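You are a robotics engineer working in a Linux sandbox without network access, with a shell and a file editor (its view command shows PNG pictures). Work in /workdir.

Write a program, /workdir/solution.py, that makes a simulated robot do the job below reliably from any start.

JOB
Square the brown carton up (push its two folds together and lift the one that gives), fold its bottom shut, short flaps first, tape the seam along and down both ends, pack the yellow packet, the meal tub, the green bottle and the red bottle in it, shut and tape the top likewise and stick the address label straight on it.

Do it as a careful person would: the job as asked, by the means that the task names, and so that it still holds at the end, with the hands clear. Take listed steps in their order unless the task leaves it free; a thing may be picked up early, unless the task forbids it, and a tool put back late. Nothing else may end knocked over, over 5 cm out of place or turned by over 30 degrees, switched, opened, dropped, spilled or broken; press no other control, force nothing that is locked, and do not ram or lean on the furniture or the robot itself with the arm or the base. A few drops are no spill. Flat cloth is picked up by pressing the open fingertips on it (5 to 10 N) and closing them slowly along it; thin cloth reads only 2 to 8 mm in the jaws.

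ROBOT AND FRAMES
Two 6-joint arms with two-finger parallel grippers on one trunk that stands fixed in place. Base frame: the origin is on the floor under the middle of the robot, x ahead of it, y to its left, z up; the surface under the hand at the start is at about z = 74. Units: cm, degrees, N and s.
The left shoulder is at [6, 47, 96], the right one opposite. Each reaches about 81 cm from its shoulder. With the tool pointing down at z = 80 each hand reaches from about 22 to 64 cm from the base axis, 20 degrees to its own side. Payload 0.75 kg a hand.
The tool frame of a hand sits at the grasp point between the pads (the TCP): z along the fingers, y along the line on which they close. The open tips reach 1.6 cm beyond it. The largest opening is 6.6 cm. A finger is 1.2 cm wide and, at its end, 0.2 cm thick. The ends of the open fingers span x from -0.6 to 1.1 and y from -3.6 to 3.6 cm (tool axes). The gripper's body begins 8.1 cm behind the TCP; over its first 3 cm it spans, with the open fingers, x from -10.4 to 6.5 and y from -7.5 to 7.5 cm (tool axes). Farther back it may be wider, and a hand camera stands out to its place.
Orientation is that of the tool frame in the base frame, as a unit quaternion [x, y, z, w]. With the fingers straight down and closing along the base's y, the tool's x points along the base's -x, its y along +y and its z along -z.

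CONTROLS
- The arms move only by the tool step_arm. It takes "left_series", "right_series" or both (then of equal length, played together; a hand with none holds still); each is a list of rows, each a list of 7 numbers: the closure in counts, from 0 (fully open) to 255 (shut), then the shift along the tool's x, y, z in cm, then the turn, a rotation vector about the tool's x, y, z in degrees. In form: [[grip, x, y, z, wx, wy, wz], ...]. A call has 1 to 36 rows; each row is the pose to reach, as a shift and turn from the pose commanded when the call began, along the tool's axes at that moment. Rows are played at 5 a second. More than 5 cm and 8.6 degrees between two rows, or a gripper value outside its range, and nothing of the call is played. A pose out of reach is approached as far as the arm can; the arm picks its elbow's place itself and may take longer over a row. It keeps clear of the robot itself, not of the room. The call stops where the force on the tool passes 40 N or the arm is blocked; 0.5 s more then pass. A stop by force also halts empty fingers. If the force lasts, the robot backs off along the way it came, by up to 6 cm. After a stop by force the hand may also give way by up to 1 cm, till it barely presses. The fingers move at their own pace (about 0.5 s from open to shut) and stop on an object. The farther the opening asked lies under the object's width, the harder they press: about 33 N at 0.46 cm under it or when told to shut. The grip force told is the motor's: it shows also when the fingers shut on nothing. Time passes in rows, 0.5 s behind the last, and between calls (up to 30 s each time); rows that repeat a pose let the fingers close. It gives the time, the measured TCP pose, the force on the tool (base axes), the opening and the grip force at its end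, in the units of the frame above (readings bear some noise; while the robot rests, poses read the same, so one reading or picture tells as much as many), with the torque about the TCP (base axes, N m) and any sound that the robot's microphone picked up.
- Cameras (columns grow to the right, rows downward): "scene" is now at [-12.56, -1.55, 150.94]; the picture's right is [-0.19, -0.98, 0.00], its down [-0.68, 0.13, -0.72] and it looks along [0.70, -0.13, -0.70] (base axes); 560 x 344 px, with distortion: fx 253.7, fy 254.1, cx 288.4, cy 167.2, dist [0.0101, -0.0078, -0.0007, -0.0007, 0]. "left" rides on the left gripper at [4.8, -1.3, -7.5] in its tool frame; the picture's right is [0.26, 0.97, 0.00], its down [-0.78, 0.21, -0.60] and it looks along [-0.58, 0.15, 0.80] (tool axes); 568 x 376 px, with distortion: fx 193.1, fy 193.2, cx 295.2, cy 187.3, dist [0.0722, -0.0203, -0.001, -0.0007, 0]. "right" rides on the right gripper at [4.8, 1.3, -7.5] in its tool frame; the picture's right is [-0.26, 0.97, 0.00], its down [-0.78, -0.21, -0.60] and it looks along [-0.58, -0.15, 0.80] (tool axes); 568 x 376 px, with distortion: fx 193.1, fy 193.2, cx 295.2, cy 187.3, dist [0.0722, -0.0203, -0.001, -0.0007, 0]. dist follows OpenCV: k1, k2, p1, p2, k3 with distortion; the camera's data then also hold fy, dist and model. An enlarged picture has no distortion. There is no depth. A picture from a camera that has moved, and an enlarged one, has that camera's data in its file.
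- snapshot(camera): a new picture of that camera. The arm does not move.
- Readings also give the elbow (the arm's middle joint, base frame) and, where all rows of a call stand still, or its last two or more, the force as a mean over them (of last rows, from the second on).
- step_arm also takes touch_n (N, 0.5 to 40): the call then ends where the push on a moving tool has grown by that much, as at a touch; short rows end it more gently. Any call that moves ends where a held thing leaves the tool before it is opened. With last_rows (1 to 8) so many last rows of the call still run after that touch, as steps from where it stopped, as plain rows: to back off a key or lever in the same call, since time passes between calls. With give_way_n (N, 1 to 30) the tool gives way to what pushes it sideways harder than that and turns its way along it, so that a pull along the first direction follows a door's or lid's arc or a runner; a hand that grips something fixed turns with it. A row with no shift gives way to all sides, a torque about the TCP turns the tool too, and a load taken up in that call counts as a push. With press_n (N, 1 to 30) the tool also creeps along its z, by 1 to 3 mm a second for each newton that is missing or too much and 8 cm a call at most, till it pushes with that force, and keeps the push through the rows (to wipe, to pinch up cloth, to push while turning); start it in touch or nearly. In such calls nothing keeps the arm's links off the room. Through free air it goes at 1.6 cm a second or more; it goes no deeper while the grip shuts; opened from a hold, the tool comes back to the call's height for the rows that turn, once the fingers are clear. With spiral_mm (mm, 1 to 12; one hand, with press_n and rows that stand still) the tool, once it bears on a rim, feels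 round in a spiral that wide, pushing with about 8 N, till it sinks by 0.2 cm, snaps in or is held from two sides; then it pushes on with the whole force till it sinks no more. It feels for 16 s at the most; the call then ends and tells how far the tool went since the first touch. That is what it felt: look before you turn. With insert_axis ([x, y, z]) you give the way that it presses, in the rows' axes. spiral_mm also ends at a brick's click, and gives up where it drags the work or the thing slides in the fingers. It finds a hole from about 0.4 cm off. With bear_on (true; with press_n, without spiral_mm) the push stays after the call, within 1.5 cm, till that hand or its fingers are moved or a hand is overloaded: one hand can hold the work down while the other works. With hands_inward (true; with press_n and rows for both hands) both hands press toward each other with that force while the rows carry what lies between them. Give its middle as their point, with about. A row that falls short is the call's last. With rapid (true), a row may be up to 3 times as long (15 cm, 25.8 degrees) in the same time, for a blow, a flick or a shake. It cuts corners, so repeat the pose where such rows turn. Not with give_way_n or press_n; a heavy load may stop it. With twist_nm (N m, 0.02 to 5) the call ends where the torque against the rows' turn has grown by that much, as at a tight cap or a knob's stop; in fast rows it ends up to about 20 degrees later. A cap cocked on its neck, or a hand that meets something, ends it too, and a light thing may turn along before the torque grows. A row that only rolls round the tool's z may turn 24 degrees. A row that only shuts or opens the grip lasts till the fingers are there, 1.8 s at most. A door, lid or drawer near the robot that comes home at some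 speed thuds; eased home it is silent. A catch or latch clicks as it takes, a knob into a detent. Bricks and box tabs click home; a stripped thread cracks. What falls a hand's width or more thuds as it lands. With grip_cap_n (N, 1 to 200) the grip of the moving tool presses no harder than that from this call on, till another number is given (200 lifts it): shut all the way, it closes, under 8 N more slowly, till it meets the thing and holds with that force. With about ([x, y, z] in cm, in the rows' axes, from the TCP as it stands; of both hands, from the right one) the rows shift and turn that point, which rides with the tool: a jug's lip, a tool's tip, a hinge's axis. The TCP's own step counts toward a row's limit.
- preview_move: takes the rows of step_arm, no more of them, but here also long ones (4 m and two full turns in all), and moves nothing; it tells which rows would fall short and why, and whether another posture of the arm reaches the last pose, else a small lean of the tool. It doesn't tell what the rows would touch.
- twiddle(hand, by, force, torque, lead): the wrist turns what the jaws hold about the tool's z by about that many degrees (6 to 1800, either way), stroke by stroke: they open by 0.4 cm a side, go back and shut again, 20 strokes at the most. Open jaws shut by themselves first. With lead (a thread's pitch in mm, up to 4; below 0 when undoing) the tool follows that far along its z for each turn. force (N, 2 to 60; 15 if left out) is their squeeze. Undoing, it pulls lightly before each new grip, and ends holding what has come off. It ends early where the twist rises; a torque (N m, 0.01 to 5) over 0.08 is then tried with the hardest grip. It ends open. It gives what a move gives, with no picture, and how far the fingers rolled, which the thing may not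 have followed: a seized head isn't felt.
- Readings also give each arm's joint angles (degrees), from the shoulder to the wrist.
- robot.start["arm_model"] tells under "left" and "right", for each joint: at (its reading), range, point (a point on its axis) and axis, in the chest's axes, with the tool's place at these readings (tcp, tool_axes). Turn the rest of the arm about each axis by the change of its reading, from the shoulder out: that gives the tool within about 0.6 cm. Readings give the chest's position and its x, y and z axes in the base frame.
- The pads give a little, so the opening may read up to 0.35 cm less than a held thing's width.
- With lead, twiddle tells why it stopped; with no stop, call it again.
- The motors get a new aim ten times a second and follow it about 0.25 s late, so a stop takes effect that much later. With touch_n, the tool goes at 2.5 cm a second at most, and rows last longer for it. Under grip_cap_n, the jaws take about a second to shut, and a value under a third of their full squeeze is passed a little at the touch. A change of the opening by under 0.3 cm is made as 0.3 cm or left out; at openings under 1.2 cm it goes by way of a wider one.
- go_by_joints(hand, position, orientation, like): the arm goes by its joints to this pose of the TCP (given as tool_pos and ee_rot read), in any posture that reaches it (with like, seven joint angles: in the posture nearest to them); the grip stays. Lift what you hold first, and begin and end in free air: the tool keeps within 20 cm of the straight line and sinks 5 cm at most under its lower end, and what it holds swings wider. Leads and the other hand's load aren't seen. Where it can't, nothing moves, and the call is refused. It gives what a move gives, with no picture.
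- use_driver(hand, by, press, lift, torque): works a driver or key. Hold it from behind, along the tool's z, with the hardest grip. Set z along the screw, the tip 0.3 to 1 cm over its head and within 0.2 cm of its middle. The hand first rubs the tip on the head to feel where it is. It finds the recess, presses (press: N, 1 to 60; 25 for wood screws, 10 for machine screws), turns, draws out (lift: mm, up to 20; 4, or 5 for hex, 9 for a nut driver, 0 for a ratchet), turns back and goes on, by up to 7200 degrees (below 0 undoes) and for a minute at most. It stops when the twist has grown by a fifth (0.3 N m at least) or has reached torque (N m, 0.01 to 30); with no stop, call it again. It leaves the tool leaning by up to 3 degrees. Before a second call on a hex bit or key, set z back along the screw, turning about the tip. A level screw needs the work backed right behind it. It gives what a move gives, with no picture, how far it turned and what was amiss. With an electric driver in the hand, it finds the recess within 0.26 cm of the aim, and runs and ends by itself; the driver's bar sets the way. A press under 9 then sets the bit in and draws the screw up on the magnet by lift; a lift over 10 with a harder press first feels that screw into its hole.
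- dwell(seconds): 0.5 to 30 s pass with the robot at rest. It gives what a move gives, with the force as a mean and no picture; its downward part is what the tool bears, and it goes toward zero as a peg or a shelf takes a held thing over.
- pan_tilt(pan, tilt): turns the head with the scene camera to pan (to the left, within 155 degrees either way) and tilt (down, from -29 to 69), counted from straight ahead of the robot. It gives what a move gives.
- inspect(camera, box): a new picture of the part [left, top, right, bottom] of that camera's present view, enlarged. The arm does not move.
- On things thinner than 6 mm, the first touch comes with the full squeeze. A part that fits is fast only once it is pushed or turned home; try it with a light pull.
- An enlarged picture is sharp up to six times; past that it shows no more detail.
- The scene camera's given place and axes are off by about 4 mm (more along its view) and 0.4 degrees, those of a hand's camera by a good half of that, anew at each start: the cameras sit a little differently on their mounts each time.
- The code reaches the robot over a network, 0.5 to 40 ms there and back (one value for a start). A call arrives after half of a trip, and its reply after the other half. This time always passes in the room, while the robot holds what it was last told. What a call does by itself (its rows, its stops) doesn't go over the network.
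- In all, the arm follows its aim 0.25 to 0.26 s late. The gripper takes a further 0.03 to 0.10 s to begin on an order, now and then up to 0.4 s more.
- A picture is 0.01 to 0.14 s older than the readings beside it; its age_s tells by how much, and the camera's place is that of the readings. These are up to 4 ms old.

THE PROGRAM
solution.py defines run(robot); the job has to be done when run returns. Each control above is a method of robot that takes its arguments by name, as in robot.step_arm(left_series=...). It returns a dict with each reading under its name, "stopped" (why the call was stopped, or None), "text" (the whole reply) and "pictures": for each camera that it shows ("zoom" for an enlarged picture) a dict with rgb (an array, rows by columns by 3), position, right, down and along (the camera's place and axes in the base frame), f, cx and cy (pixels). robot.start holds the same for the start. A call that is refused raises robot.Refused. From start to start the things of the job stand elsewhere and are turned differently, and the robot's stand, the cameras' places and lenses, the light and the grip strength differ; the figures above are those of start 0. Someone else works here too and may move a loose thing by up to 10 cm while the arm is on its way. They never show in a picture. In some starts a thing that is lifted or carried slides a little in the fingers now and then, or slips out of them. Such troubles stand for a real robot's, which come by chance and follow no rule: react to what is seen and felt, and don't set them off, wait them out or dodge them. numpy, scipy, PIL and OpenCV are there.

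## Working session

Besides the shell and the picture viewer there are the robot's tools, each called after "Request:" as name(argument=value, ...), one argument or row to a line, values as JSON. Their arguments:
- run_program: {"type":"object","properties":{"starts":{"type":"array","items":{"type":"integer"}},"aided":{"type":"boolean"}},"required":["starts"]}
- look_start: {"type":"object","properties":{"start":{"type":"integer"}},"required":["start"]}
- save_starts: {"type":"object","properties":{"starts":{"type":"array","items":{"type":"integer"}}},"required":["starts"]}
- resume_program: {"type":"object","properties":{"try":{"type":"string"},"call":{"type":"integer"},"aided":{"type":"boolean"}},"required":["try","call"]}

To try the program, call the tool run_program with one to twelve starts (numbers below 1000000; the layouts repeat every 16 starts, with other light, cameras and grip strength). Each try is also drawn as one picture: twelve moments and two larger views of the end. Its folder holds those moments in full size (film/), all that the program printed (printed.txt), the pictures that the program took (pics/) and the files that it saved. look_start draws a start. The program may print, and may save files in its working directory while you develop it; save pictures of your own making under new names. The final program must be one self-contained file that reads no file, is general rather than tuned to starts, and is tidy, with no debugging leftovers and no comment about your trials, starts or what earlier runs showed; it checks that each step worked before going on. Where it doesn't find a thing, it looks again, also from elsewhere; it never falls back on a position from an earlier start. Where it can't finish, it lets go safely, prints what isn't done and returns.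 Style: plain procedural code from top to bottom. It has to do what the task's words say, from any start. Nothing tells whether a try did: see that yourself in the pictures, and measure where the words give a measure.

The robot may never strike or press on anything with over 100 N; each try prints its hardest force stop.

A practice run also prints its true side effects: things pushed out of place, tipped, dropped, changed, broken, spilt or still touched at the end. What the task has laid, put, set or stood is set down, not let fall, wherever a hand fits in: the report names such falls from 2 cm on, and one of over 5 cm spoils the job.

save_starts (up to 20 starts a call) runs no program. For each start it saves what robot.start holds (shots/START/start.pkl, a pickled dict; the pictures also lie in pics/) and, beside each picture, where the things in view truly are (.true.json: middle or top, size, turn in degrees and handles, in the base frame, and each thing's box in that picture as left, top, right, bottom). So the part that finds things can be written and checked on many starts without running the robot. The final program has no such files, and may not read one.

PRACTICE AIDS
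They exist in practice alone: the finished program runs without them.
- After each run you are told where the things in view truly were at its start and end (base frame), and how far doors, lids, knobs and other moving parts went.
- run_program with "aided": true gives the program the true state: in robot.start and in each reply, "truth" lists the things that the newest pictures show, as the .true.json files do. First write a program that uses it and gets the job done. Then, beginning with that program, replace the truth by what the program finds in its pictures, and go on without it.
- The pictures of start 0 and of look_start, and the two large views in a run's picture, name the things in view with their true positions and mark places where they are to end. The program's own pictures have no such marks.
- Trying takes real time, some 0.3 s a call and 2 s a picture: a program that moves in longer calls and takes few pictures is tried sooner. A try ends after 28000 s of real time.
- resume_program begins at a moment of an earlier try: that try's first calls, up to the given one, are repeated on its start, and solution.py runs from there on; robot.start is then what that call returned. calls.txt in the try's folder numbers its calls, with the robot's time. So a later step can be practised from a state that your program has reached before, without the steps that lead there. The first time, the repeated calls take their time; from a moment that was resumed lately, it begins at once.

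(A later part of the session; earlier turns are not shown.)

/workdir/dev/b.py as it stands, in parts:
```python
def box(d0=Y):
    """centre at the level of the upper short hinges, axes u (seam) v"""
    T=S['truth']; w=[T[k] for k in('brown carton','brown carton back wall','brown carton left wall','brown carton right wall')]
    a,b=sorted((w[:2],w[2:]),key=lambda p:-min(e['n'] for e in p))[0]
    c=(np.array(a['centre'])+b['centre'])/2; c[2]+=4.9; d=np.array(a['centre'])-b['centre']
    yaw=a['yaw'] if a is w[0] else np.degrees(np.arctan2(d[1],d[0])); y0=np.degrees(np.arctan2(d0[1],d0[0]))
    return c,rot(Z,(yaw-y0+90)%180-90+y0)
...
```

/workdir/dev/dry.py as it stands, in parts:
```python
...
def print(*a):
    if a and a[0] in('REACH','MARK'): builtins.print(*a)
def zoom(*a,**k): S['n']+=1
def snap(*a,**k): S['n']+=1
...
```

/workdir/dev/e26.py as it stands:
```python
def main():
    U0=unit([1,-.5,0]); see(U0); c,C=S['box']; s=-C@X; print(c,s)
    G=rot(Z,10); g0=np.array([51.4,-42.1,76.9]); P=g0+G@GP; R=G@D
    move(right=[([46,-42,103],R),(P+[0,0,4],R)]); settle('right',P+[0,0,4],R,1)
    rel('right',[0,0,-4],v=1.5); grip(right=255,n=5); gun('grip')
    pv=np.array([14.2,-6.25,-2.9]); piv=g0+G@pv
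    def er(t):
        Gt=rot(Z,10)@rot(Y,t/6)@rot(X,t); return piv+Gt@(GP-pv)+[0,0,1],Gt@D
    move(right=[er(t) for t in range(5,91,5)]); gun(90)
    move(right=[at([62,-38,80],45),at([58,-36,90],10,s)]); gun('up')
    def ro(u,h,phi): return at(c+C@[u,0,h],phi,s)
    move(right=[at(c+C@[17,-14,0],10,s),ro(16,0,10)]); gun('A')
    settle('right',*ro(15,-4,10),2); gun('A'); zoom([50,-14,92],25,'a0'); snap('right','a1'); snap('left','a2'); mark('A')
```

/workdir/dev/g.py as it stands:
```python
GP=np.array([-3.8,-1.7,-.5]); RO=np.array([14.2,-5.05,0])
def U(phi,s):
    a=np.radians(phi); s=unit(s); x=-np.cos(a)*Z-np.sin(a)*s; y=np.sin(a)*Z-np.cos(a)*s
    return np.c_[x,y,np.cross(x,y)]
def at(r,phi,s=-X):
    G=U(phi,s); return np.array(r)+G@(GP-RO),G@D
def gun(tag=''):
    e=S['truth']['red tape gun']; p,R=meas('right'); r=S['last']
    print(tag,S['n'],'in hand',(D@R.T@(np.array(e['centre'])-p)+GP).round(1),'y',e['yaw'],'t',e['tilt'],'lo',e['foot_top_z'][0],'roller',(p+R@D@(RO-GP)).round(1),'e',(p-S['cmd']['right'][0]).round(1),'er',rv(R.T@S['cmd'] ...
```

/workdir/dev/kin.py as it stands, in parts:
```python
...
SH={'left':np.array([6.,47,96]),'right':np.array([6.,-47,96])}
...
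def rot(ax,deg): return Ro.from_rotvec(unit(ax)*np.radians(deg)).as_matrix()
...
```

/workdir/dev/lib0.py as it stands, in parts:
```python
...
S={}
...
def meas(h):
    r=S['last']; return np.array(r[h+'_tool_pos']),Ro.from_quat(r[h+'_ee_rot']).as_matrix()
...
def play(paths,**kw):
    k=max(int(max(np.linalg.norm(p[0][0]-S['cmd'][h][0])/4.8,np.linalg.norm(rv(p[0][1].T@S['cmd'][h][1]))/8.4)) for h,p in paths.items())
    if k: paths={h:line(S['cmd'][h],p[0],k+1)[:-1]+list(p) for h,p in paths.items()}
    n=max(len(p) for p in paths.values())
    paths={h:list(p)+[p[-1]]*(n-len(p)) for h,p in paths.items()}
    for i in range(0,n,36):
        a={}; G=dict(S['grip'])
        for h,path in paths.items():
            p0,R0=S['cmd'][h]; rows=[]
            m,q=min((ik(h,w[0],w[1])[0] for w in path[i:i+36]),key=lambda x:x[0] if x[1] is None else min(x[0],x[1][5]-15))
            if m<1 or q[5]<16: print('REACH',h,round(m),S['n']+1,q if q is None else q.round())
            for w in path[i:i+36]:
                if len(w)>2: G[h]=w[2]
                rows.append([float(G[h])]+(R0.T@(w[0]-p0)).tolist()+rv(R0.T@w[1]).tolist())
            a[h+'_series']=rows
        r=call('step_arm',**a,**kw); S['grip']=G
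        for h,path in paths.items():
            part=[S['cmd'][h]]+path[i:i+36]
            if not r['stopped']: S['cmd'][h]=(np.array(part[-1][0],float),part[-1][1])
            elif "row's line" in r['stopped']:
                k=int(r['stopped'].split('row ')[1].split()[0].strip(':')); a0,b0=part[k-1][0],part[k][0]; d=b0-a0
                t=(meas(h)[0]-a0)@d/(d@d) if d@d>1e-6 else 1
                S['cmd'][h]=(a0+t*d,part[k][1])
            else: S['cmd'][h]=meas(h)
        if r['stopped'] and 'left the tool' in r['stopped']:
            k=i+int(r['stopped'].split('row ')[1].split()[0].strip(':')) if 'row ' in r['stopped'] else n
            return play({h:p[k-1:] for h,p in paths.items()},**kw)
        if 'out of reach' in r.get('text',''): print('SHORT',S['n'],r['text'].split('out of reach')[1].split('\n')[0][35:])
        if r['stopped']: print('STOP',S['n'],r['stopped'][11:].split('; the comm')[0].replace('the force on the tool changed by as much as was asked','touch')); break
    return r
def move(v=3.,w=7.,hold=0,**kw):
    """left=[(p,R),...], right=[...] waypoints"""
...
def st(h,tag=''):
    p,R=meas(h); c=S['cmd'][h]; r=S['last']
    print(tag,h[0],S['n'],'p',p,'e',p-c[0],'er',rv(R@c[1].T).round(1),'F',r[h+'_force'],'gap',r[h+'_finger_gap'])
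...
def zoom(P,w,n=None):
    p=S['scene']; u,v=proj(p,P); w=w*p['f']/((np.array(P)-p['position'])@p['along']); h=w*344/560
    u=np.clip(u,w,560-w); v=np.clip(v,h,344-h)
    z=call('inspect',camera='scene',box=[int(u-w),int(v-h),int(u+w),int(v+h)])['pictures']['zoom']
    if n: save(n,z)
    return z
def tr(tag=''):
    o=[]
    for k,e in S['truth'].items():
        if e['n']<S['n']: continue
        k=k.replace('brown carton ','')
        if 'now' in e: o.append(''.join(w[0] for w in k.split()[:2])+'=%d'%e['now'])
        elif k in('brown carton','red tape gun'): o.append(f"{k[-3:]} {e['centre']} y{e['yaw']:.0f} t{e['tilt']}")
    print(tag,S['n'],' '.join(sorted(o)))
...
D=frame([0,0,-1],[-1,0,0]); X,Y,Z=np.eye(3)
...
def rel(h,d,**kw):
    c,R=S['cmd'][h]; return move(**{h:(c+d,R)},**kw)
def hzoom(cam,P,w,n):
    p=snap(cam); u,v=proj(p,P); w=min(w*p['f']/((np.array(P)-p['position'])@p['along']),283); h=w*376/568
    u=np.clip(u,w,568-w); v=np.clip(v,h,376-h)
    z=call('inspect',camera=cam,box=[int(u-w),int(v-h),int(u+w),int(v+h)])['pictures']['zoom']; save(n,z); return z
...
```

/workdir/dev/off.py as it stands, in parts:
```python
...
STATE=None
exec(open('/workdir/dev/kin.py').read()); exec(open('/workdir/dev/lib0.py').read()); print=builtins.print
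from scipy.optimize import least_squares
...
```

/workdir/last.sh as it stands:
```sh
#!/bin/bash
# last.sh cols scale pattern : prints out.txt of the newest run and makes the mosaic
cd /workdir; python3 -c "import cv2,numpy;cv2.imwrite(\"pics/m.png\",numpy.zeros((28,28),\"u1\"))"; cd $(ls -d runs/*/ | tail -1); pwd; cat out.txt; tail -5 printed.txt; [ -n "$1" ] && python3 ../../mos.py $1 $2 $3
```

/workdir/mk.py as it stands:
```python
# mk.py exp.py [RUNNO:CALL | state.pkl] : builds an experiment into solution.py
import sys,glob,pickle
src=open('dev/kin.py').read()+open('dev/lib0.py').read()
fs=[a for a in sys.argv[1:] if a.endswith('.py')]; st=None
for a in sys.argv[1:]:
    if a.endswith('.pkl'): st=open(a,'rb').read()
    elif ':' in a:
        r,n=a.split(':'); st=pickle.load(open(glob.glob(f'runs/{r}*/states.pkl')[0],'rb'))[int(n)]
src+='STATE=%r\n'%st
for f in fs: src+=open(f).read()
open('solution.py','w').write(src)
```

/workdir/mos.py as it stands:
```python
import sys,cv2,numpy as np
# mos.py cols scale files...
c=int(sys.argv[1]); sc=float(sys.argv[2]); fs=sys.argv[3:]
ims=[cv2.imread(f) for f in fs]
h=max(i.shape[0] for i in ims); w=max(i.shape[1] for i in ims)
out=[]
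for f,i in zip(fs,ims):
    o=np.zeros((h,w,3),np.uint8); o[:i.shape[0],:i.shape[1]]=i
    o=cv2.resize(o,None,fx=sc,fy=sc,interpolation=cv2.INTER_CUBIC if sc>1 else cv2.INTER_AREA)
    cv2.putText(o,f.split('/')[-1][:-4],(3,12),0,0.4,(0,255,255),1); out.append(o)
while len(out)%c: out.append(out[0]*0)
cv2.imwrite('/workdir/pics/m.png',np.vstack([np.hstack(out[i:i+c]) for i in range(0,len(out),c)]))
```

```bash
cd /workdir && ./last.sh 2 0.8 'a?.png'
```

```text
/workdir/runs/045_start6
[41.95 -9.35 91.8 ] [-0.88  0.47  0.  ]
grip 111 in hand [ -4.4 -23.3   0.1] y 10.0 t 0 lo 74.0 roller [ 66.3 -44.5  76.9] e [0.4 0.6 0.4] er [1. 1. 0.] F [1. 1. 2.] T [-0.04, 0.1, -0.04] gap 0.0 old
90 112 in hand [ -5.2 -11.6  14.5] y 8.0 t 9 lo 73.4 roller [ 68.3 -47.5  80. ] e [0.6 0.7 2.7] er [ 0. -1.  4.] F [-12.   6.  28.] T [-2.43, -0.2, -0.62] gap 0.0 
up 113 in hand [27.3  0.7 29.4] y 8.0 t 9 lo 73.4 roller [ 57.9 -36.1  89.4] e [-0.  -0.3 -0.6] er [ 0. -0. -0.] F [ 9. -2. -2.] T [-0.05, -0.07, 0.06] gap 0.0 old
A 114 in hand [31.8 10.7 44.8] y 8.0 t 9 lo 73.4 roller [ 55.7 -17.3  91.6] e [-0.4 -0.3 -0.2] er [0. 0. 0.] F [-7. -3. -0.] T [-0.06, -0.14, 0.14] gap 0.0 old
A 116 in hand [27.9 12.3 45.4] y 8.0 t 9 lo 73.4 roller [ 55.3 -16.4  87.7] e [ 0.2 -0.3  0.5] er [ 0. -0.  1.] F [2. 0. 3.] T [-0.11, 0.1, -0.08] gap 0.0 old
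MARK A 119 204.3
real 40
```

View /workdir/pics/m.png

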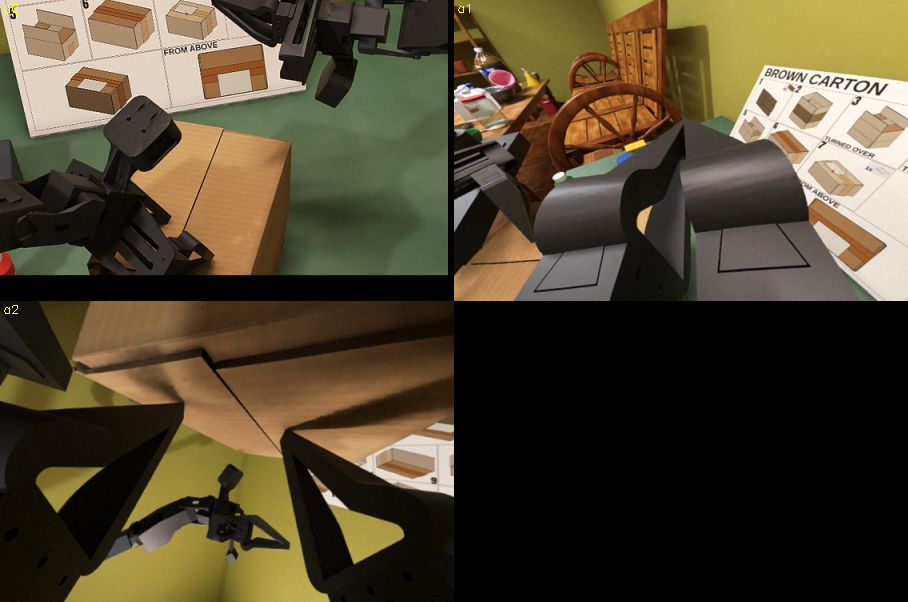

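```bash
cd /workdir && sed -i "s/if a and a\[0\] in/if a and str(a[0]) in/" dev/dry.py; python3 -c "
import pickle
for run in ('020','037','043','044','045'):
  L=pickle.load(open(f'runs/{run}_start6/log.pkl','rb')); o=None
  for n,name,kw,r in L:
    for e in r.get('truth') or []:
        if 'gun' in e['name'] and e['centre']!=o: print(run,n,e['centre'],e['yaw'],r.get('right_tool_pos')); o=e['centre']
"
python3 - <<'E'
s=open('/workdir/dev/e26.py').read()
s=s.replace("""    move(right=[([46,-42,103],R),(P+[0,0,4],R)]); settle""","""    move(right=[([46,-42,103],R),(P+[0,0,12],R)]); snap('right'); e=S['truth']['red tape gun']; print(e)
    G=rot(Z,e['yaw']); g0=np.array(e['centre']); P=g0+G@GP; R=G@D
    move(right=(P+[0,0,4],R)); settle""").replace("Gt=rot(Z,10)@","Gt=G@")
open('/workdir/dev/e26.py','w').write(s)
E
python3 mk.py dev/b.py dev/g.py dev/e26.py 044:107; python3 dev/dry.py
```

```text
045 112 [51.1, -65.6, 77.2] 8.0 [51.52, -50.3, 86.79]
REACH right -49 114 None
REACH right -39 115 None
MARK A 121 185.8
```

```bash
cd /workdir && python3 -c "
import pickle,glob
for f in sorted(glob.glob('runs/0*_start6/log.pkl')):
  L=pickle.load(open(f,'rb')); o=None;k=0
  for n,name,kw,r in L:
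    for e in r.get('truth') or []:
        if 'gun' in e['name'] and k<1: print(f[5:8],n,e); k+=1
" | cut -c1-220; head -5 runs/024_start6/out.txt;  sed -n '/^def main/,$p' runs/024_start6/solution.py | head -5
```

```text
008 4 {'name': 'red tape gun', 'centre': [51.4, -42.1, 76.9], 'size': [30.7, 12.5, 5.8], 'yaw': 10.0, 'tilt': 0, 'foot_top_z': [74.0, 79.8], 'handles': [[42.5, -45.4, 76.9]]}
009 3 {'name': 'red tape gun', 'centre': [51.4, -42.1, 76.9], 'size': [30.7, 12.5, 5.8], 'yaw': 10.0, 'tilt': 0, 'foot_top_z': [74.0, 79.8], 'handles': [[42.5, -45.4, 76.9]]}
010 3 {'name': 'red tape gun', 'centre': [51.4, -42.1, 76.9], 'size': [30.7, 12.5, 5.8], 'yaw': 10.0, 'tilt': 0, 'foot_top_z': [74.0, 79.8], 'handles': [[42.5, -45.4, 76.9]]}
011 29 {'name': 'red tape gun', 'centre': [51.1, -65.7, 76.9], 'size': [30.7, 12.5, 5.8], 'yaw': 10.0, 'tilt': 0, 'foot_top_z': [74.0, 79.8], 'handles': [[42.1, -68.9, 76.9]]}
024 4 {'name': 'red tape gun', 'centre': [51.4, -42.1, 76.9], 'size': [30.7, 12.5, 5.8], 'yaw': 10.0, 'tilt': 0, 'foot_top_z': [74.0, 79.8], 'handles': [[42.5, -45.4, 76.9]]}
025 14 {'name': 'red tape gun', 'centre': [54.9, -35.9, 90.7], 'size': [30.7, 12.5, 5.8], 'yaw': -1.0, 'tilt': 89, 'foot_top_z': [75.0, 106.4], 'handles': [[47.5, -35.9, 96.6]]}
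026 14 {'name': 'red tape gun', 'centre': [54.9, -35.9, 90.7], 'size': [30.7, 12.5, 5.8], 'yaw': -1.0, 'tilt': 89, 'foot_top_z': [75.0, 106.4], 'handles': [[47.5, -35.9, 96.6]]}
027 14 {'name': 'red tape gun', 'centre': [54.9, -35.9, 90.7], 'size': [30.7, 12.5, 5.8], 'yaw': -1.0, 'tilt': 89, 'foot_top_z': [75.0, 106.4], 'handles': [[47.5, -35.9, 96.6]]}
028 14 {'name': 'red tape gun', 'centre': [53.3, -35.8, 96.8], 'size': [30.7, 12.5, 5.8], 'yaw': -1.0, 'tilt': 89, 'foot_top_z': [81.1, 112.5], 'handles': [[45.8, -35.7, 102.7]]}
045 112 {'name': 'red tape gun', 'centre': [51.1, -65.6, 77.2], 'size': [30.7, 12.5, 5.8], 'yaw': 8.0, 'tilt': 9, 'foot_top_z': [73.4, 81.1], 'handles': [[42.1, -68.5, 77.5]]}
grip 9 in hand [-0.1 -0.   0.1] y 10.0 t 0 lo 74.0 roller [ 66.3 -44.4  77. ] e [-0.2  0.2 -0.3] er [ 0. -0.  0.] F [-2.  0.  5.] T [0.29, -0.12, 0.0] gap 2.19 
30 10 in hand [-0.2 -0.2 -0.1] y 9.0 t 29 lo 73.6 roller [ 66.  -45.9  76.8] e [-0.7  0.2 -0.8] er [-0. -1. -1.] F [-8.  2. -2.] T [-0.19, 0.02, -0.08] gap 2.19 
60 11 in hand [-0.1 -0.3 -0.1] y 10.0 t 59 lo 73.2 roller [ 66.6 -47.2  76.3] e [-0.5  0.3 -0.9] er [-0. -1. -1.] F [-8.  4.  2.] T [-0.13, -0.2, 0.0] gap 2.19 
90 12 in hand [-0.2 -0.4 -0. ] y 9.0 t 89 lo 73.7 roller [ 67.  -48.1  75.6] e [-0.3  0.3 -0.6] er [ 0. -0.  0.] F [-9.  4.  4.] T [0.0, -0.49, -0.07] gap 2.19 
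up 13 in hand [ 0.1 -0.5 -0. ] y -1.0 t 89 lo 75.0 roller [ 61.  -36.   77.2] e [-0.3  0.1 -2.3] er [-1. -0. -3.] F [  8.  -2. -10.] T [0.02, 0.22, 0.17] gap 2.19 
def main():
    jump('left',[30,30,105],D)
    call('pan_tilt',pan=-20,tilt=48); snap('scene')
    G=rot(Z,10); g0=np.array([51.4,-42.1,76.9]); P=g0+G@GP; R=G@D
    jump('right',P+[0,0,10],R); move(right=(P+[0,0,4],R)); settle('right',P+[0,0,4],R,1)
```

View /workdir/runs/045_start6/film.png

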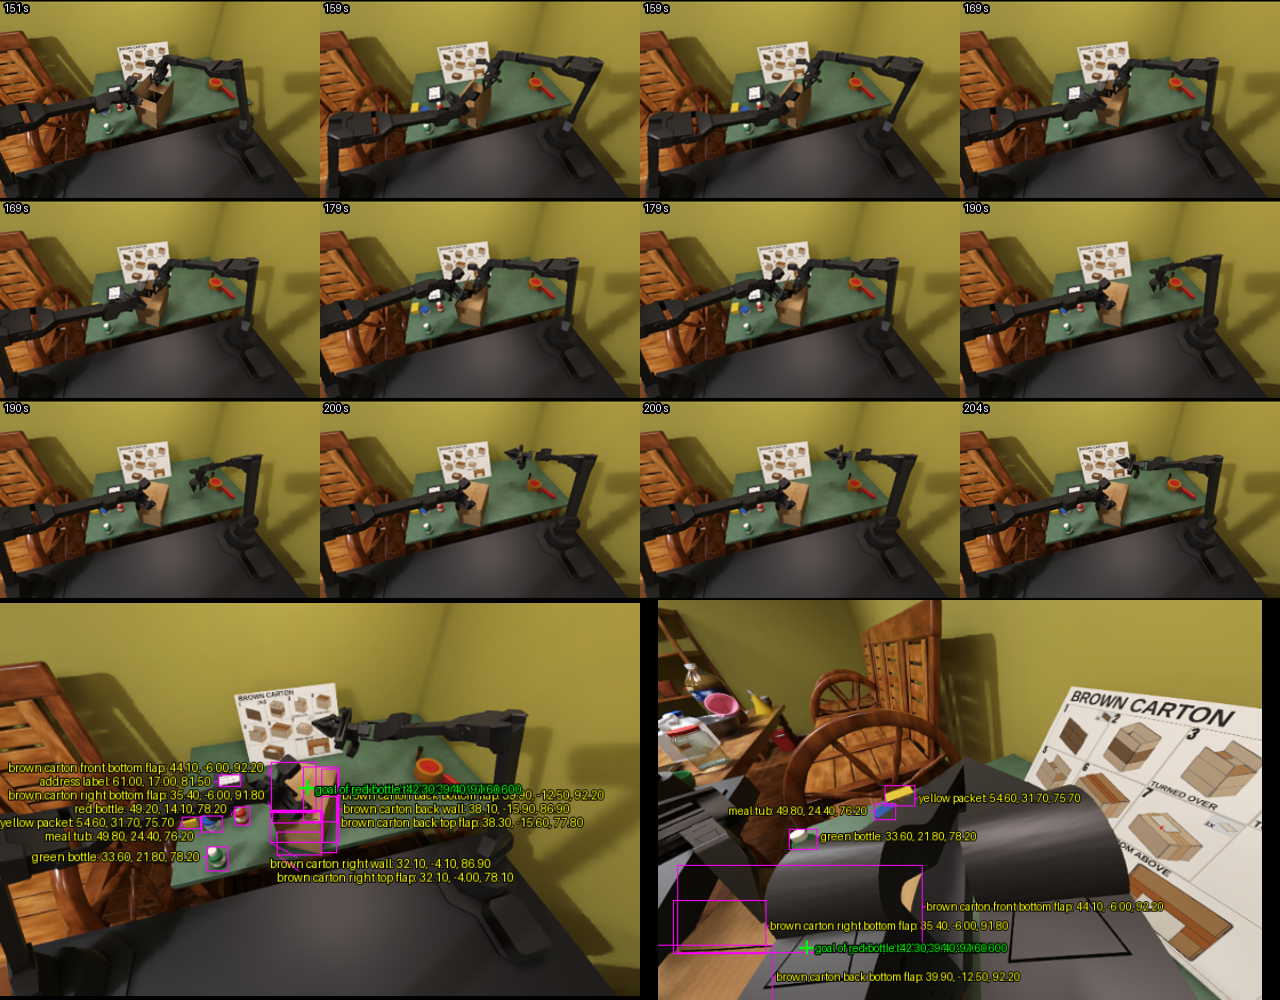

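```bash
cd /workdir && sed -i 's/51.4,-42.1,76.9/51.1,-65.7,76.9/; s/\[46,-42,103\]/[46,-50,103]/; s/at(\[62,-38,80\],45),at(\[58,-36,90\],10,s)/at([62,-62,82],45),at([56,-42,90],10,s)/' dev/e26.py; python3 mk.py dev/b.py dev/g.py dev/e26.py 044:107; python3 dev/dry.py
```

```text
REACH right -49 114 None
REACH right -41 115 None
MARK A 121 185.8
```

Request:
resume_program(
  try="044_start6",
  call=107,
  aided=true,
)

```text
start 6: the program ran to its end; ended at 205 s after 14 calls; force stops 0; side effects: order back bottom is still touched; order front bottom is still touched; order gun is still touched; order gun does not stay where it was left; picture: runs/046_start6/film.png
truly, at the start (base frame, cm): brown carton middle [50.0, -4.0, 74.2], turned -90.0 degrees; yellow packet middle [54.6, 31.7, 75.7], turned -180.0 degrees; brown carton inside top [45.3, -4.0, 81.8], turned -90.0 degrees; meal tub middle [49.8, 24.4, 76.2], turned 177.0 degrees; green bottle middle [33.6, 21.8, 78.2], turned -9.0 degrees; red bottle middle [49.0, 13.8, 78.2], turned 50.0 degrees; address label middle [61.0, 17.0, 81.5], turned -90.0 degrees; brown carton left bottom flap middle [41.3, -0.5, 74.8], turned to 0.0 degrees (shut 90.0, open 0.0); brown carton front bottom flap middle [40.9, -4.0, 74.2], turned to 0.0 degrees (shut 90.0, open 0.0); brown carton back bottom flap middle [40.9, -19.0, 75.1], turned to 0.0 degrees (shut 90.0, open 0.0); brown carton left wall middle [50.0, -0.5, 74.8], turned to 2.0 degrees (shut 90.0, open 0.0); label feeder middle [63.6, 17.0, 77.7], turned -90.0 degrees; brown carton back wall middle [50.0, -19.0, 75.1], turned to 178.0 degrees (shut 90.0, open 0.0); brown carton left top flap middle [58.7, -0.5, 74.8], turned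 to 0.0 degrees (shut 90.0, open 0.0)
truly, at the end (base frame, cm): brown carton middle [45.9, -2.6, 86.9], turned 152.0 degrees; yellow packet middle [54.6, 31.7, 75.7], turned -180.0 degrees; brown carton inside top [42.3, -9.4, 91.6], turned 152.0 degrees; meal tub middle [49.8, 24.4, 76.2], turned 177.0 degrees; green bottle middle [33.6, 21.8, 78.2], turned -9.0 degrees; red bottle middle [49.2, 14.1, 78.2], turned 50.0 degrees; address label middle [61.0, 17.0, 81.5], turned -90.0 degrees; brown carton right bottom flap middle [35.4, -5.9, 91.9], turned to 89.4 degrees (shut 90.0, open 0.0); red tape gun middle [57.1, -17.6, 102.1], turned -17.0 degrees; brown carton back bottom flap middle [39.9, -12.6, 92.9], turned to 79.9 degrees (shut 90.0, open 0.0); brown carton front bottom flap middle [44.1, -6.0, 92.6], turned to 83.6 degrees (shut 90.0, open 0.0); brown carton right wall middle [32.1, -4.0, 86.9], turned to 87.5 degrees (shut 90.0, open 0.0); brown carton back wall middle [38.1, -15.9, 86.9], turned to 92.5 degrees (shut 90.0, open 0.0); brown carton left bottom flap middle [48.6, -12.6, 91.8], turned to 89.5 degrees (shut 90.0, open 0.0); brown carton right top flap middle [32.1, -4.0, 78.1], turned to 0.1 degrees (shut 90.0, open 0.0); brown carton left wall middle [51.9, -14.5, 86.9], turned to 87.5 degrees (shut 90.0, open 0.0)
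truly, parts that move: brown carton left bottom flap turns from 90 (shut) to 0 (open) degrees: 0 at the start, 0 to 90 on the way, 89.5 at the end; brown carton front bottom flap turns from 90 (shut) to 0 (open) degrees: 0 at the start, 0 to 90.3 on the way, 83.6 at the end; brown carton back bottom flap turns from 90 (shut) to 0 (open) degrees: 0 at the start, 0 to 90.3 on the way, 79.9 at the end; brown carton left wall turns from 90 (shut) to 0 (open) degrees: 2 at the start, 2 to 87.5 on the way, 87.5 at the end; brown carton back wall turns from 90 (shut) to 0 (open) degrees: 178 at the start, 92.5 to 178 on the way, 92.5 at the end; brown carton left top flap turns from 90 (shut) to 0 (open) degrees: 0 at the start, 0 to 0 on the way, 0 at the end; brown carton right bottom flap turns from 90 (shut) to 0 (open) degrees: 90 at the start, 89.4 to 90 on the way, 89.4 at the end; brown carton right wall turns from 90 (shut) to 0 (open) degrees: 87.5 at the start, 87.5 to 87.5 on the way, 87.5 at the end
```

```bash
cd /workdir && ./last.sh 2 0.8 'a[02].png'
```

```text
/workdir/runs/046_start6
[41.95 -9.35 91.8 ] [-0.88  0.47  0.  ]
{'name': 'red tape gun', 'centre': [51.1, -65.7, 76.9], 'size': [30.7, 12.5, 5.8], 'yaw': 10.0, 'tilt': 0, 'foot_top_z': [74.0, 79.8], 'handles': [[42.1, -68.9, 76.9]], 'n': 109}
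grip 113 in hand [-0.1 -0.2  0.2] y 10.0 t 0 lo 74.0 roller [ 66.  -68.   76.8] e [ 0.3  0.5 -0.1] er [ 1.  1. -0.] F [-1.  1.  3.] T [-0.05, -0.09, 0.01] gap 2.19 
REACH right -49 114 None
SHORT 114  row 10 (row 10: joint 2 at its end (1 is at the shoulder); short by 0.7 cm and 5.0 degrees)
STOP 114 row 11 (right hand): the arm was blocked
90 114 in hand [-0.  -0.2 -0.1] y 12.0 t 44 lo 73.4 roller [ 67.3 -68.   77. ] e [0. 0. 0.] er [0. 0. 0.] F [ 5. -4. -0.] T [0.06, -0.16, 0.05] gap 2.19 
REACH right 1 115 [-37.  69.   0.  31.  32. 119. -34.]
up 115 in hand [ 0.4 -0.2  0.1] y -29.0 t 90 lo 86.7 roller [ 55.4 -42.2  88.4] e [-0.2  0.2 -1.6] er [-1.  2. -0.] F [ 8. -3. -7.] T [0.0, 0.04, 0.13] gap 2.19 
A 116 in hand [ 0.5 -0.2  0.1] y -34.0 t 89 lo 88.2 roller [ 55.4 -17.5  90. ] e [-0.5  0.3 -1.8] er [-1.  3.  1.] F [-8. -3. -4.] T [0.03, -0.01, 0.12] gap 2.19 
A 118 in hand [ 0.5 -0.3  0.2] y -17.0 t 92 lo 85.9 roller [ 55.1 -16.3  87.7] e [ 0.1 -0.  -1.2] er [0. 2. 1.] F [1. 0. 0.] T [-0.03, 0.2, -0.1] gap 2.19 
MARK A 121 205.4
real 45
```

View /workdir/pics/m.png

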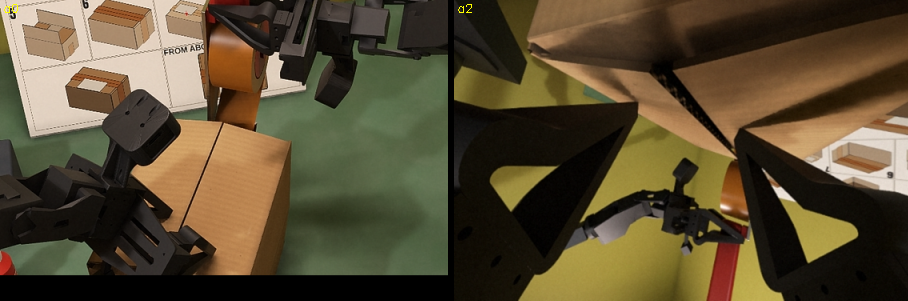

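```bash
cd /workdir; python3 - <<'E'
s=open('/workdir/dev/lib0.py').read()
s=s.replace("""            else: S['cmd'][h]=meas(h)
""","""            else: S['cmd']={k:meas(k) for k in SH}
""")
open('/workdir/dev/lib0.py','w').write(s)
E
cat >> dev/g.py <<'E'
def ro(u,h,phi,v=0): c,C=S['box']; return at(c+C@[u,v,h],phi,-C@X)
def gs(tag=''):
    c,C=S['box']; p,R=meas('right'); r=S['last']; G=R@D; e=S['truth']['red tape gun']
    print(tag,S['n'],'rol',(C.T@(p+G@(RO-GP)-c)).round(1),'phi',round(np.degrees(np.arctan2(G[:,0]@C[:,0],-G[2,0]))),'inh',(D@R.T@(np.array(e['centre'])-p)+GP).round(1),'e',(C.T@(p-S['cmd']['right'][0])).round(1),'F',(C.T@r['right_force']).round(),'gap',r['right_finger_gap'],'box',(C.T@(box(C[:,0])[0]-c)).round(1),'L',(C.T@(meas('left')[0]-c)).round(1))
def gservo(steps,gain=.7):
    for s in steps:
        p,R=ro(*s); move(right=(p+S['off'],R),v=1,w=4)
        m,Rm=meas('right'); S['off']=np.clip(S['off']+gain*(p+R@D@(RO-GP)-m-Rm@D@(RO-GP)),-3.5,3.5); gs(s)
E
cat > dev/e27.py <<'E'
def main():
    S['cmd']['left']=meas('left'); rel('left',[0,0,-2.5],v=.5); tr(); st('left')
    S['off']=S['cmd']['right'][0]-meas('right')[0]
    gservo([(14,-4,8),(13,-4,8),(12,-4,8),(11.5,-4,8),(11.5,-4,8),(12,-2,8),(12,0,8),(11.5,1.2,10),(10,1.3,12),(8,1.3,15),(6,1.5,15)]); tr()
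    zoom([50,-14,92],16,'a0'); snap('left','a1')
E
python3 mk.py dev/b.py dev/g.py dev/e27.py 046:121; python3 dev/dry.py
```

```text
REACH left 41 122 [61. 29.  0. 87.  6. 15. -7.]
```

Request:
resume_program(
  try="046_start6",
  call=121,
  aided=true,
)

```text
start 6: the program ran to its end; ended at 217 s after 14 calls; force stops 0; side effects: order back bottom is still touched; order front bottom is still touched; order gun is still touched; picture: runs/047_start6/film.png
truly, at the start (base frame, cm): brown carton middle [50.0, -4.0, 74.2], turned -90.0 degrees; yellow packet middle [54.6, 31.7, 75.7], turned -180.0 degrees; brown carton inside top [45.3, -4.0, 81.8], turned -90.0 degrees; meal tub middle [49.8, 24.4, 76.2], turned 177.0 degrees; green bottle middle [33.6, 21.8, 78.2], turned -9.0 degrees; red bottle middle [49.0, 13.8, 78.2], turned 50.0 degrees; address label middle [61.0, 17.0, 81.5], turned -90.0 degrees; brown carton left bottom flap middle [41.3, -0.5, 74.8], turned to 0.0 degrees (shut 90.0, open 0.0); brown carton front bottom flap middle [40.9, -4.0, 74.2], turned to 0.0 degrees (shut 90.0, open 0.0); brown carton back bottom flap middle [40.9, -19.0, 75.1], turned to 0.0 degrees (shut 90.0, open 0.0); brown carton left wall middle [50.0, -0.5, 74.8], turned to 2.0 degrees (shut 90.0, open 0.0); label feeder middle [63.6, 17.0, 77.7], turned -90.0 degrees; brown carton back wall middle [50.0, -19.0, 75.1], turned to 178.0 degrees (shut 90.0, open 0.0); brown carton left top flap middle [58.7, -0.5, 74.8], turned to 0.0 degrees (shut 90.0, open 0.0)
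truly, at the end (base frame, cm): brown carton middle [45.7, -1.7, 86.9], turned 154.0 degrees; yellow packet middle [54.6, 31.7, 75.7], turned -180.0 degrees; brown carton inside top [42.4, -8.6, 91.6], turned 154.0 degrees; meal tub middle [49.8, 24.4, 76.2], turned 177.0 degrees; green bottle middle [33.6, 21.8, 78.2], turned -9.0 degrees; red bottle middle [49.2, 14.1, 78.2], turned 50.0 degrees; address label middle [61.0, 17.0, 81.5], turned -90.0 degrees; brown carton right bottom flap middle [35.4, -5.4, 91.8], turned to 89.8 degrees (shut 90.0, open 0.0); brown carton back bottom flap middle [40.1, -11.8, 92.2], turned to 90.1 degrees (shut 90.0, open 0.0); red tape gun middle [48.5, -12.4, 108.6], turned -24.0 degrees; brown carton front bottom flap middle [44.0, -5.1, 92.2], turned to 90.1 degrees (shut 90.0, open 0.0); brown carton right wall middle [32.0, -3.6, 86.9], turned to 87.5 degrees (shut 90.0, open 0.0); brown carton back wall middle [38.5, -15.2, 86.9], turned to 92.5 degrees (shut 90.0, open 0.0); brown carton left bottom flap middle [48.8, -11.5, 91.8], turned to 89.8 degrees (shut 90.0, open 0.0); brown carton right top flap middle [32.0, -3.6, 78.1], turned to 0.1 degrees (shut 90.0, open 0.0); brown carton back top flap middle [38.5, -15.1, 77.8], turned to 2.0 degrees (shut 90.0, open 0.0)
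truly, parts that move: brown carton left bottom flap turns from 90 (shut) to 0 (open) degrees: 0 at the start, 0 to 90 on the way, 89.8 at the end; brown carton front bottom flap turns from 90 (shut) to 0 (open) degrees: 0 at the start, 0 to 90.3 on the way, 90.1 at the end; brown carton back bottom flap turns from 90 (shut) to 0 (open) degrees: 0 at the start, 0 to 90.3 on the way, 90.1 at the end; brown carton left wall turns from 90 (shut) to 0 (open) degrees: 2 at the start, 2 to 87.5 on the way, 87.4 at the end; brown carton back wall turns from 90 (shut) to 0 (open) degrees: 178 at the start, 92.5 to 178 on the way, 92.5 at the end; brown carton left top flap turns from 90 (shut) to 0 (open) degrees: 0 at the start, 0 to 0 on the way, 0 at the end; brown carton right bottom flap turns from 90 (shut) to 0 (open) degrees: 90 at the start, 89.4 to 90 on the way, 89.8 at the end; brown carton right wall turns from 90 (shut) to 0 (open) degrees: 87.5 at the start, 87.4 to 87.5 on the way, 87.5 at the end
```

```bash
cd /workdir && ./last.sh 2 0.9 'a?.png'
```

```text
/workdir/runs/047_start6
REACH left 41 122 [61. 29.  0. 87.  6. 15. -7.]
 122 bb=84 bt=4 bw=92 fb=87 gun [57.1, -17.6, 102.0] y-17 t92 lb=89 rb=89 rt=0 rw=87 ton [46.0, -2.5, 86.9] y152 t90
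 l 122 p [35.83 -7.74 94.76] e [ 0.28 -0.48  2.09] er [-2.2 -0.9  0.6] F [1.3, -2.7, 10.3] gap 6.59
(14, -4, 8) 123 rol [14.3 -0.8 -5.2] phi 8 inh [ 0.6 -0.3  0.1] e [ 0.3  0.1 -2.4] F [ 6.  6. -7.] gap 2.19 box [0.  0.2 0. ] L [-6.2 -1.5  2.9]
(13, -4, 8) 124 rol [13.  -0.4 -4.8] phi 8 inh [ 0.5 -0.3  0.2] e [ 0.3  0.1 -2.8] F [ 6.  8. -7.] gap 2.19 box [0.  0.2 0. ] L [-6.2 -1.5  2.9]
(12, -4, 8) 125 rol [12.8 -0.4 -4.2] phi 9 inh [ 0.5 -0.2  0.1] e [ 1.  -0.2 -2.9] F [10.  7. -7.] gap 2.19 box [0.  0.2 0. ] L [-6.2 -1.4  2.9]
(11.5, -4, 8) 126 rol [12.3 -0.3 -4. ] phi 9 inh [ 0.5 -0.1  0.2] e [ 1.5 -0.4 -2.8] F [10.  7. -7.] gap 2.21 box [-0.1  0.5  0. ] L [-6.2 -1.5  2.9]
(11.5, -4, 8) 127 rol [11.9 -0.1 -3.9] phi 9 inh [ 0.6 -0.   0.1] e [ 1.6 -0.4 -2.7] F [11.  7. -8.] gap 2.22 box [-0.2  0.5  0. ] L [-6.2 -1.5  2.9]
(12, -2, 8) 128 rol [11.7 -0.3 -2.8] phi 9 inh [ 0.5 -0.   0. ] e [ 1.3 -0.4 -3.5] F [  3.   0. -10.] gap 2.22 box [-0.2  0.6  0.1] L [-6.2 -1.5  2.8]
(12, 0, 8) 129 rol [11.7  0.2 -0.4] phi 8 inh [0.5 0.  0.1] e [ 1.2 -0.1 -3.7] F [  3.   1. -10.] gap 2.22 box [-0.2  0.6  0.1] L [-6.2 -1.5  2.8]
(11.5, 1.2, 10) 130 rol [11.1  0.3  1.5] phi 10 inh [0.4 0.1 0. ] e [ 1.   0.  -3.3] F [ 3.  0. -7.] gap 2.22 box [-0.3  0.9  0. ] L [-6.2 -1.4  2.8]
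(10, 1.3, 12) 131 rol [9.1 0.9 2.4] phi 12 inh [ 0.6 -0.1  0.1] e [ 0.1  0.5 -2.3] F [ 6.  7. -3.] gap 2.19 box [-0.3  0.9  0. ] L [-6.2 -1.4  2.7]
(8, 1.3, 15) 132 rol [7.8 0.3 2.4] phi 15 inh [ 0.6 -0.2  0. ] e [ 0.2  0.3 -1.5] F [6. 6. 0.] gap 2.19 box [-0.3  0.9  0. ] L [-6.2 -1.4  2.7]
(6, 1.5, 15) 133 rol [6.3 0.1 2.4] phi 16 inh [ 0.6 -0.2  0.1] e [ 0.3  0.2 -1. ] F [4. 6. 2.] gap 2.19 box [-0.3  0.9  0. ] L [-6.2 -1.4  2.6]
 133 bb=90 bt=2 bw=92 fb=90 gun [48.5, -12.4, 108.6] y-24 t91 lb=89 rb=89 rt=0 rw=87 ton [45.7, -1.7, 86.9] y154 t90
real 31
```

View /workdir/pics/m.png

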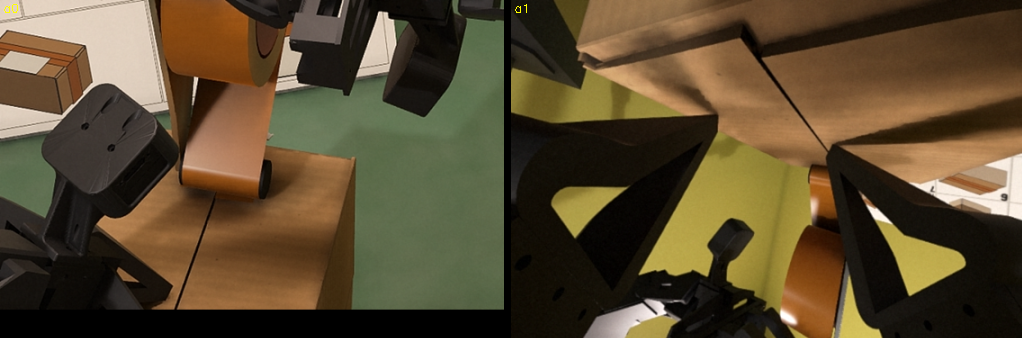

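```bash
cd /workdir && cat > dev/e28.py <<'E'
def main():
    gservo([(5,1.5,8),(4,1.5,0),(4,3,0),(4,5,0),(4,7,0)]); tr()
    zoom([50,-14,92],12,'a0'); hzoom('left',[50,-14,93],8,'a1'); print(S['last']['text'][-300:])
E
python3 mk.py dev/b.py dev/g.py dev/e28.py 047:133; python3 -c "
import pickle
L=pickle.load(open(f'runs/047_start6/log.pkl','rb'))
ks=set()
for n,name,kw,r in L: ks|=set(r); ks|={e['name'] for e in r.get('truth') or []}
print(ks)"
```

```text
{'6.75 times; it has an f, cx and cy of its own', 'stopped', 'left_ee_rot', "right joints allow a turn about the tool's z of", 'right_finger_gap', 'right_tool_pos', 'left_gripper_force', 'right_ee_rot', 'right_gripper_force', 'brown carton left bottom flap', 'meal tub', 'right_elbow', 'left_tool_pos', 'left_joint angles', 'red bottle', 'chest axes', 'right_force', 'green bottle', 'brown carton right bottom flap', 'brown carton back top flap', 'heard', 'right_joint angles', 'truth', 'left_wrist_torque', 'text', 'left_finger_gap', 'red tape gun', "left joints allow a turn about the tool's z of", 'brown carton back wall', 'brown carton right top flap', 'head pan, tilt', 'brown carton right wall', 'chest position', 'stops so far', 't', 'brown carton', 'brown carton back bottom flap', 'address label', 'brown carton front bottom flap', 'taken', 'left_force', 'right_wrist_torque', 'left_elbow', 'yellow packet', 'brown carton left wall', 'brown carton inside'}
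```

Request:
resume_program(
  try="047_start6",
  call=133,
  aided=true,
)

```text
start 6: the program ran to its end; ended at 222 s after 8 calls; force stops 0; side effects: order back bottom is still touched; order front bottom is still touched; order gun is still touched; picture: runs/048_start6/film.png
truly, at the start (base frame, cm): brown carton middle [50.0, -4.0, 74.2], turned -90.0 degrees; yellow packet middle [54.6, 31.7, 75.7], turned -180.0 degrees; brown carton inside top [45.3, -4.0, 81.8], turned -90.0 degrees; meal tub middle [49.8, 24.4, 76.2], turned 177.0 degrees; green bottle middle [33.6, 21.8, 78.2], turned -9.0 degrees; red bottle middle [49.0, 13.8, 78.2], turned 50.0 degrees; address label middle [61.0, 17.0, 81.5], turned -90.0 degrees; brown carton left bottom flap middle [41.3, -0.5, 74.8], turned to 0.0 degrees (shut 90.0, open 0.0); brown carton front bottom flap middle [40.9, -4.0, 74.2], turned to 0.0 degrees (shut 90.0, open 0.0); brown carton back bottom flap middle [40.9, -19.0, 75.1], turned to 0.0 degrees (shut 90.0, open 0.0); brown carton left wall middle [50.0, -0.5, 74.8], turned to 2.0 degrees (shut 90.0, open 0.0); label feeder middle [63.6, 17.0, 77.7], turned -90.0 degrees; brown carton back wall middle [50.0, -19.0, 75.1], turned to 178.0 degrees (shut 90.0, open 0.0); brown carton left top flap middle [58.7, -0.5, 74.8], turned to 0.0 degrees (shut 90.0, open 0.0)
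truly, at the end (base frame, cm): brown carton middle [45.7, -1.7, 86.9], turned 154.0 degrees; yellow packet middle [54.6, 31.7, 75.7], turned -180.0 degrees; brown carton inside top [42.4, -8.6, 91.6], turned 154.0 degrees; meal tub middle [49.8, 24.4, 76.2], turned 177.0 degrees; green bottle middle [33.6, 21.8, 78.2], turned -9.0 degrees; red bottle middle [49.2, 14.1, 78.2], turned 50.0 degrees; address label middle [61.0, 17.0, 81.5], turned -90.0 degrees; brown carton right bottom flap middle [35.4, -5.4, 91.8], turned to 90.0 degrees (shut 90.0, open 0.0); brown carton back bottom flap middle [40.1, -11.8, 92.2], turned to 90.3 degrees (shut 90.0, open 0.0); red tape gun middle [50.5, -13.3, 111.4], turned -142.0 degrees; brown carton front bottom flap middle [44.0, -5.1, 92.2], turned to 90.3 degrees (shut 90.0, open 0.0); brown carton right wall middle [32.0, -3.6, 86.9], turned to 87.5 degrees (shut 90.0, open 0.0); brown carton back wall middle [38.5, -15.2, 86.9], turned to 92.5 degrees (shut 90.0, open 0.0); brown carton left bottom flap middle [48.8, -11.5, 91.8], turned to 90.0 degrees (shut 90.0, open 0.0); brown carton right top flap middle [32.0, -3.6, 78.1], turned to 0.1 degrees (shut 90.0, open 0.0); brown carton back top flap middle [38.5, -15.1, 77.8], turned to 2.0 degrees (shut 90.0, open 0.0)
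truly, parts that move: brown carton left bottom flap turns from 90 (shut) to 0 (open) degrees: 0 at the start, 0 to 90 on the way, 90 at the end; brown carton front bottom flap turns from 90 (shut) to 0 (open) degrees: 0 at the start, 0 to 90.3 on the way, 90.3 at the end; brown carton back bottom flap turns from 90 (shut) to 0 (open) degrees: 0 at the start, 0 to 90.3 on the way, 90.3 at the end; brown carton left wall turns from 90 (shut) to 0 (open) degrees: 2 at the start, 2 to 87.5 on the way, 87.4 at the end; brown carton back wall turns from 90 (shut) to 0 (open) degrees: 178 at the start, 92.5 to 178 on the way, 92.5 at the end; brown carton left top flap turns from 90 (shut) to 0 (open) degrees: 0 at the start, 0 to 0 on the way, 0 at the end; brown carton right bottom flap turns from 90 (shut) to 0 (open) degrees: 89.4 at the start, 89.4 to 90 on the way, 90 at the end; brown carton right wall turns from 90 (shut) to 0 (open) degrees: 87.5 at the start, 87.4 to 87.5 on the way, 87.5 at the end
```

```bash
cd /workdir && ./last.sh 2 0.9 'a?.png'
```

```text
/workdir/runs/048_start6
(5, 1.5, 8) 134 rol [4.8 0.1 2.4] phi 10 inh [ 0.6 -0.2  0.1] e [-0.2  0.  -0.3] F [-2. -5.  4.] gap 2.19 box [-0.3  0.9  0. ] L [-6.2 -1.4  2.6]
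(4, 1.5, 0) 135 rol [3.6 0.2 2.2] phi 1 inh [ 0.6 -0.1  0.2] e [-0.2  0.   0.2] F [-2. -4.  5.] gap 2.19 box [-0.3  0.9  0. ] L [-6.2 -1.4  2.6]
(4, 3, 0) 136 rol [ 3.3 -0.   2.2] phi 0 inh [ 0.6 -0.1  0.2] e [-0.6  0.3 -0.9] F [-2. -2.  1.] gap 2.19 box [-0.3  0.9  0. ] L [-6.2 -1.4  2.6]
(4, 5, 0) 137 rol [ 3.9 -0.6  2.6] phi 0 inh [ 0.5 -0.1  0.1] e [-0.4  0.4 -3.1] F [-2. -0. -8.] gap 2.19 box [-0.3  0.9  0. ] L [-6.2 -1.4  2.6]
(4, 7, 0) 138 rol [ 4.4 -0.2  5.9] phi 0 inh [ 0.5 -0.   0.2] e [ 0.1  0.5 -3.5] F [ 0. -1. -9.] gap 2.19 box [-0.3  0.9  0. ] L [-6.2 -1.4  2.6]
 138 bb=90 bt=2 bw=92 fb=90 gun [50.5, -13.3, 111.3] y-142 t88 lb=90 rb=90 rt=0 rw=87 ton [45.7, -1.7, 86.9] y154 t90
 98.8, 105.9, 35.3, 68.1]
right_elbow: [14.4, -42.62, 125.12]
right joints allow a turn about the tool's z of: [100.0, -240.0]
chest position: [-0.01, -0.0, 96.0]
chest axes: [[1.0, 0.0, 0.0001], [0.0, 1.0, 0.0], [-0.0001, 0.0, 1.0]]
head pan, tilt: [-15.0, 48.0]
stops so far: 2, the hardest at 40 N
real 17
```

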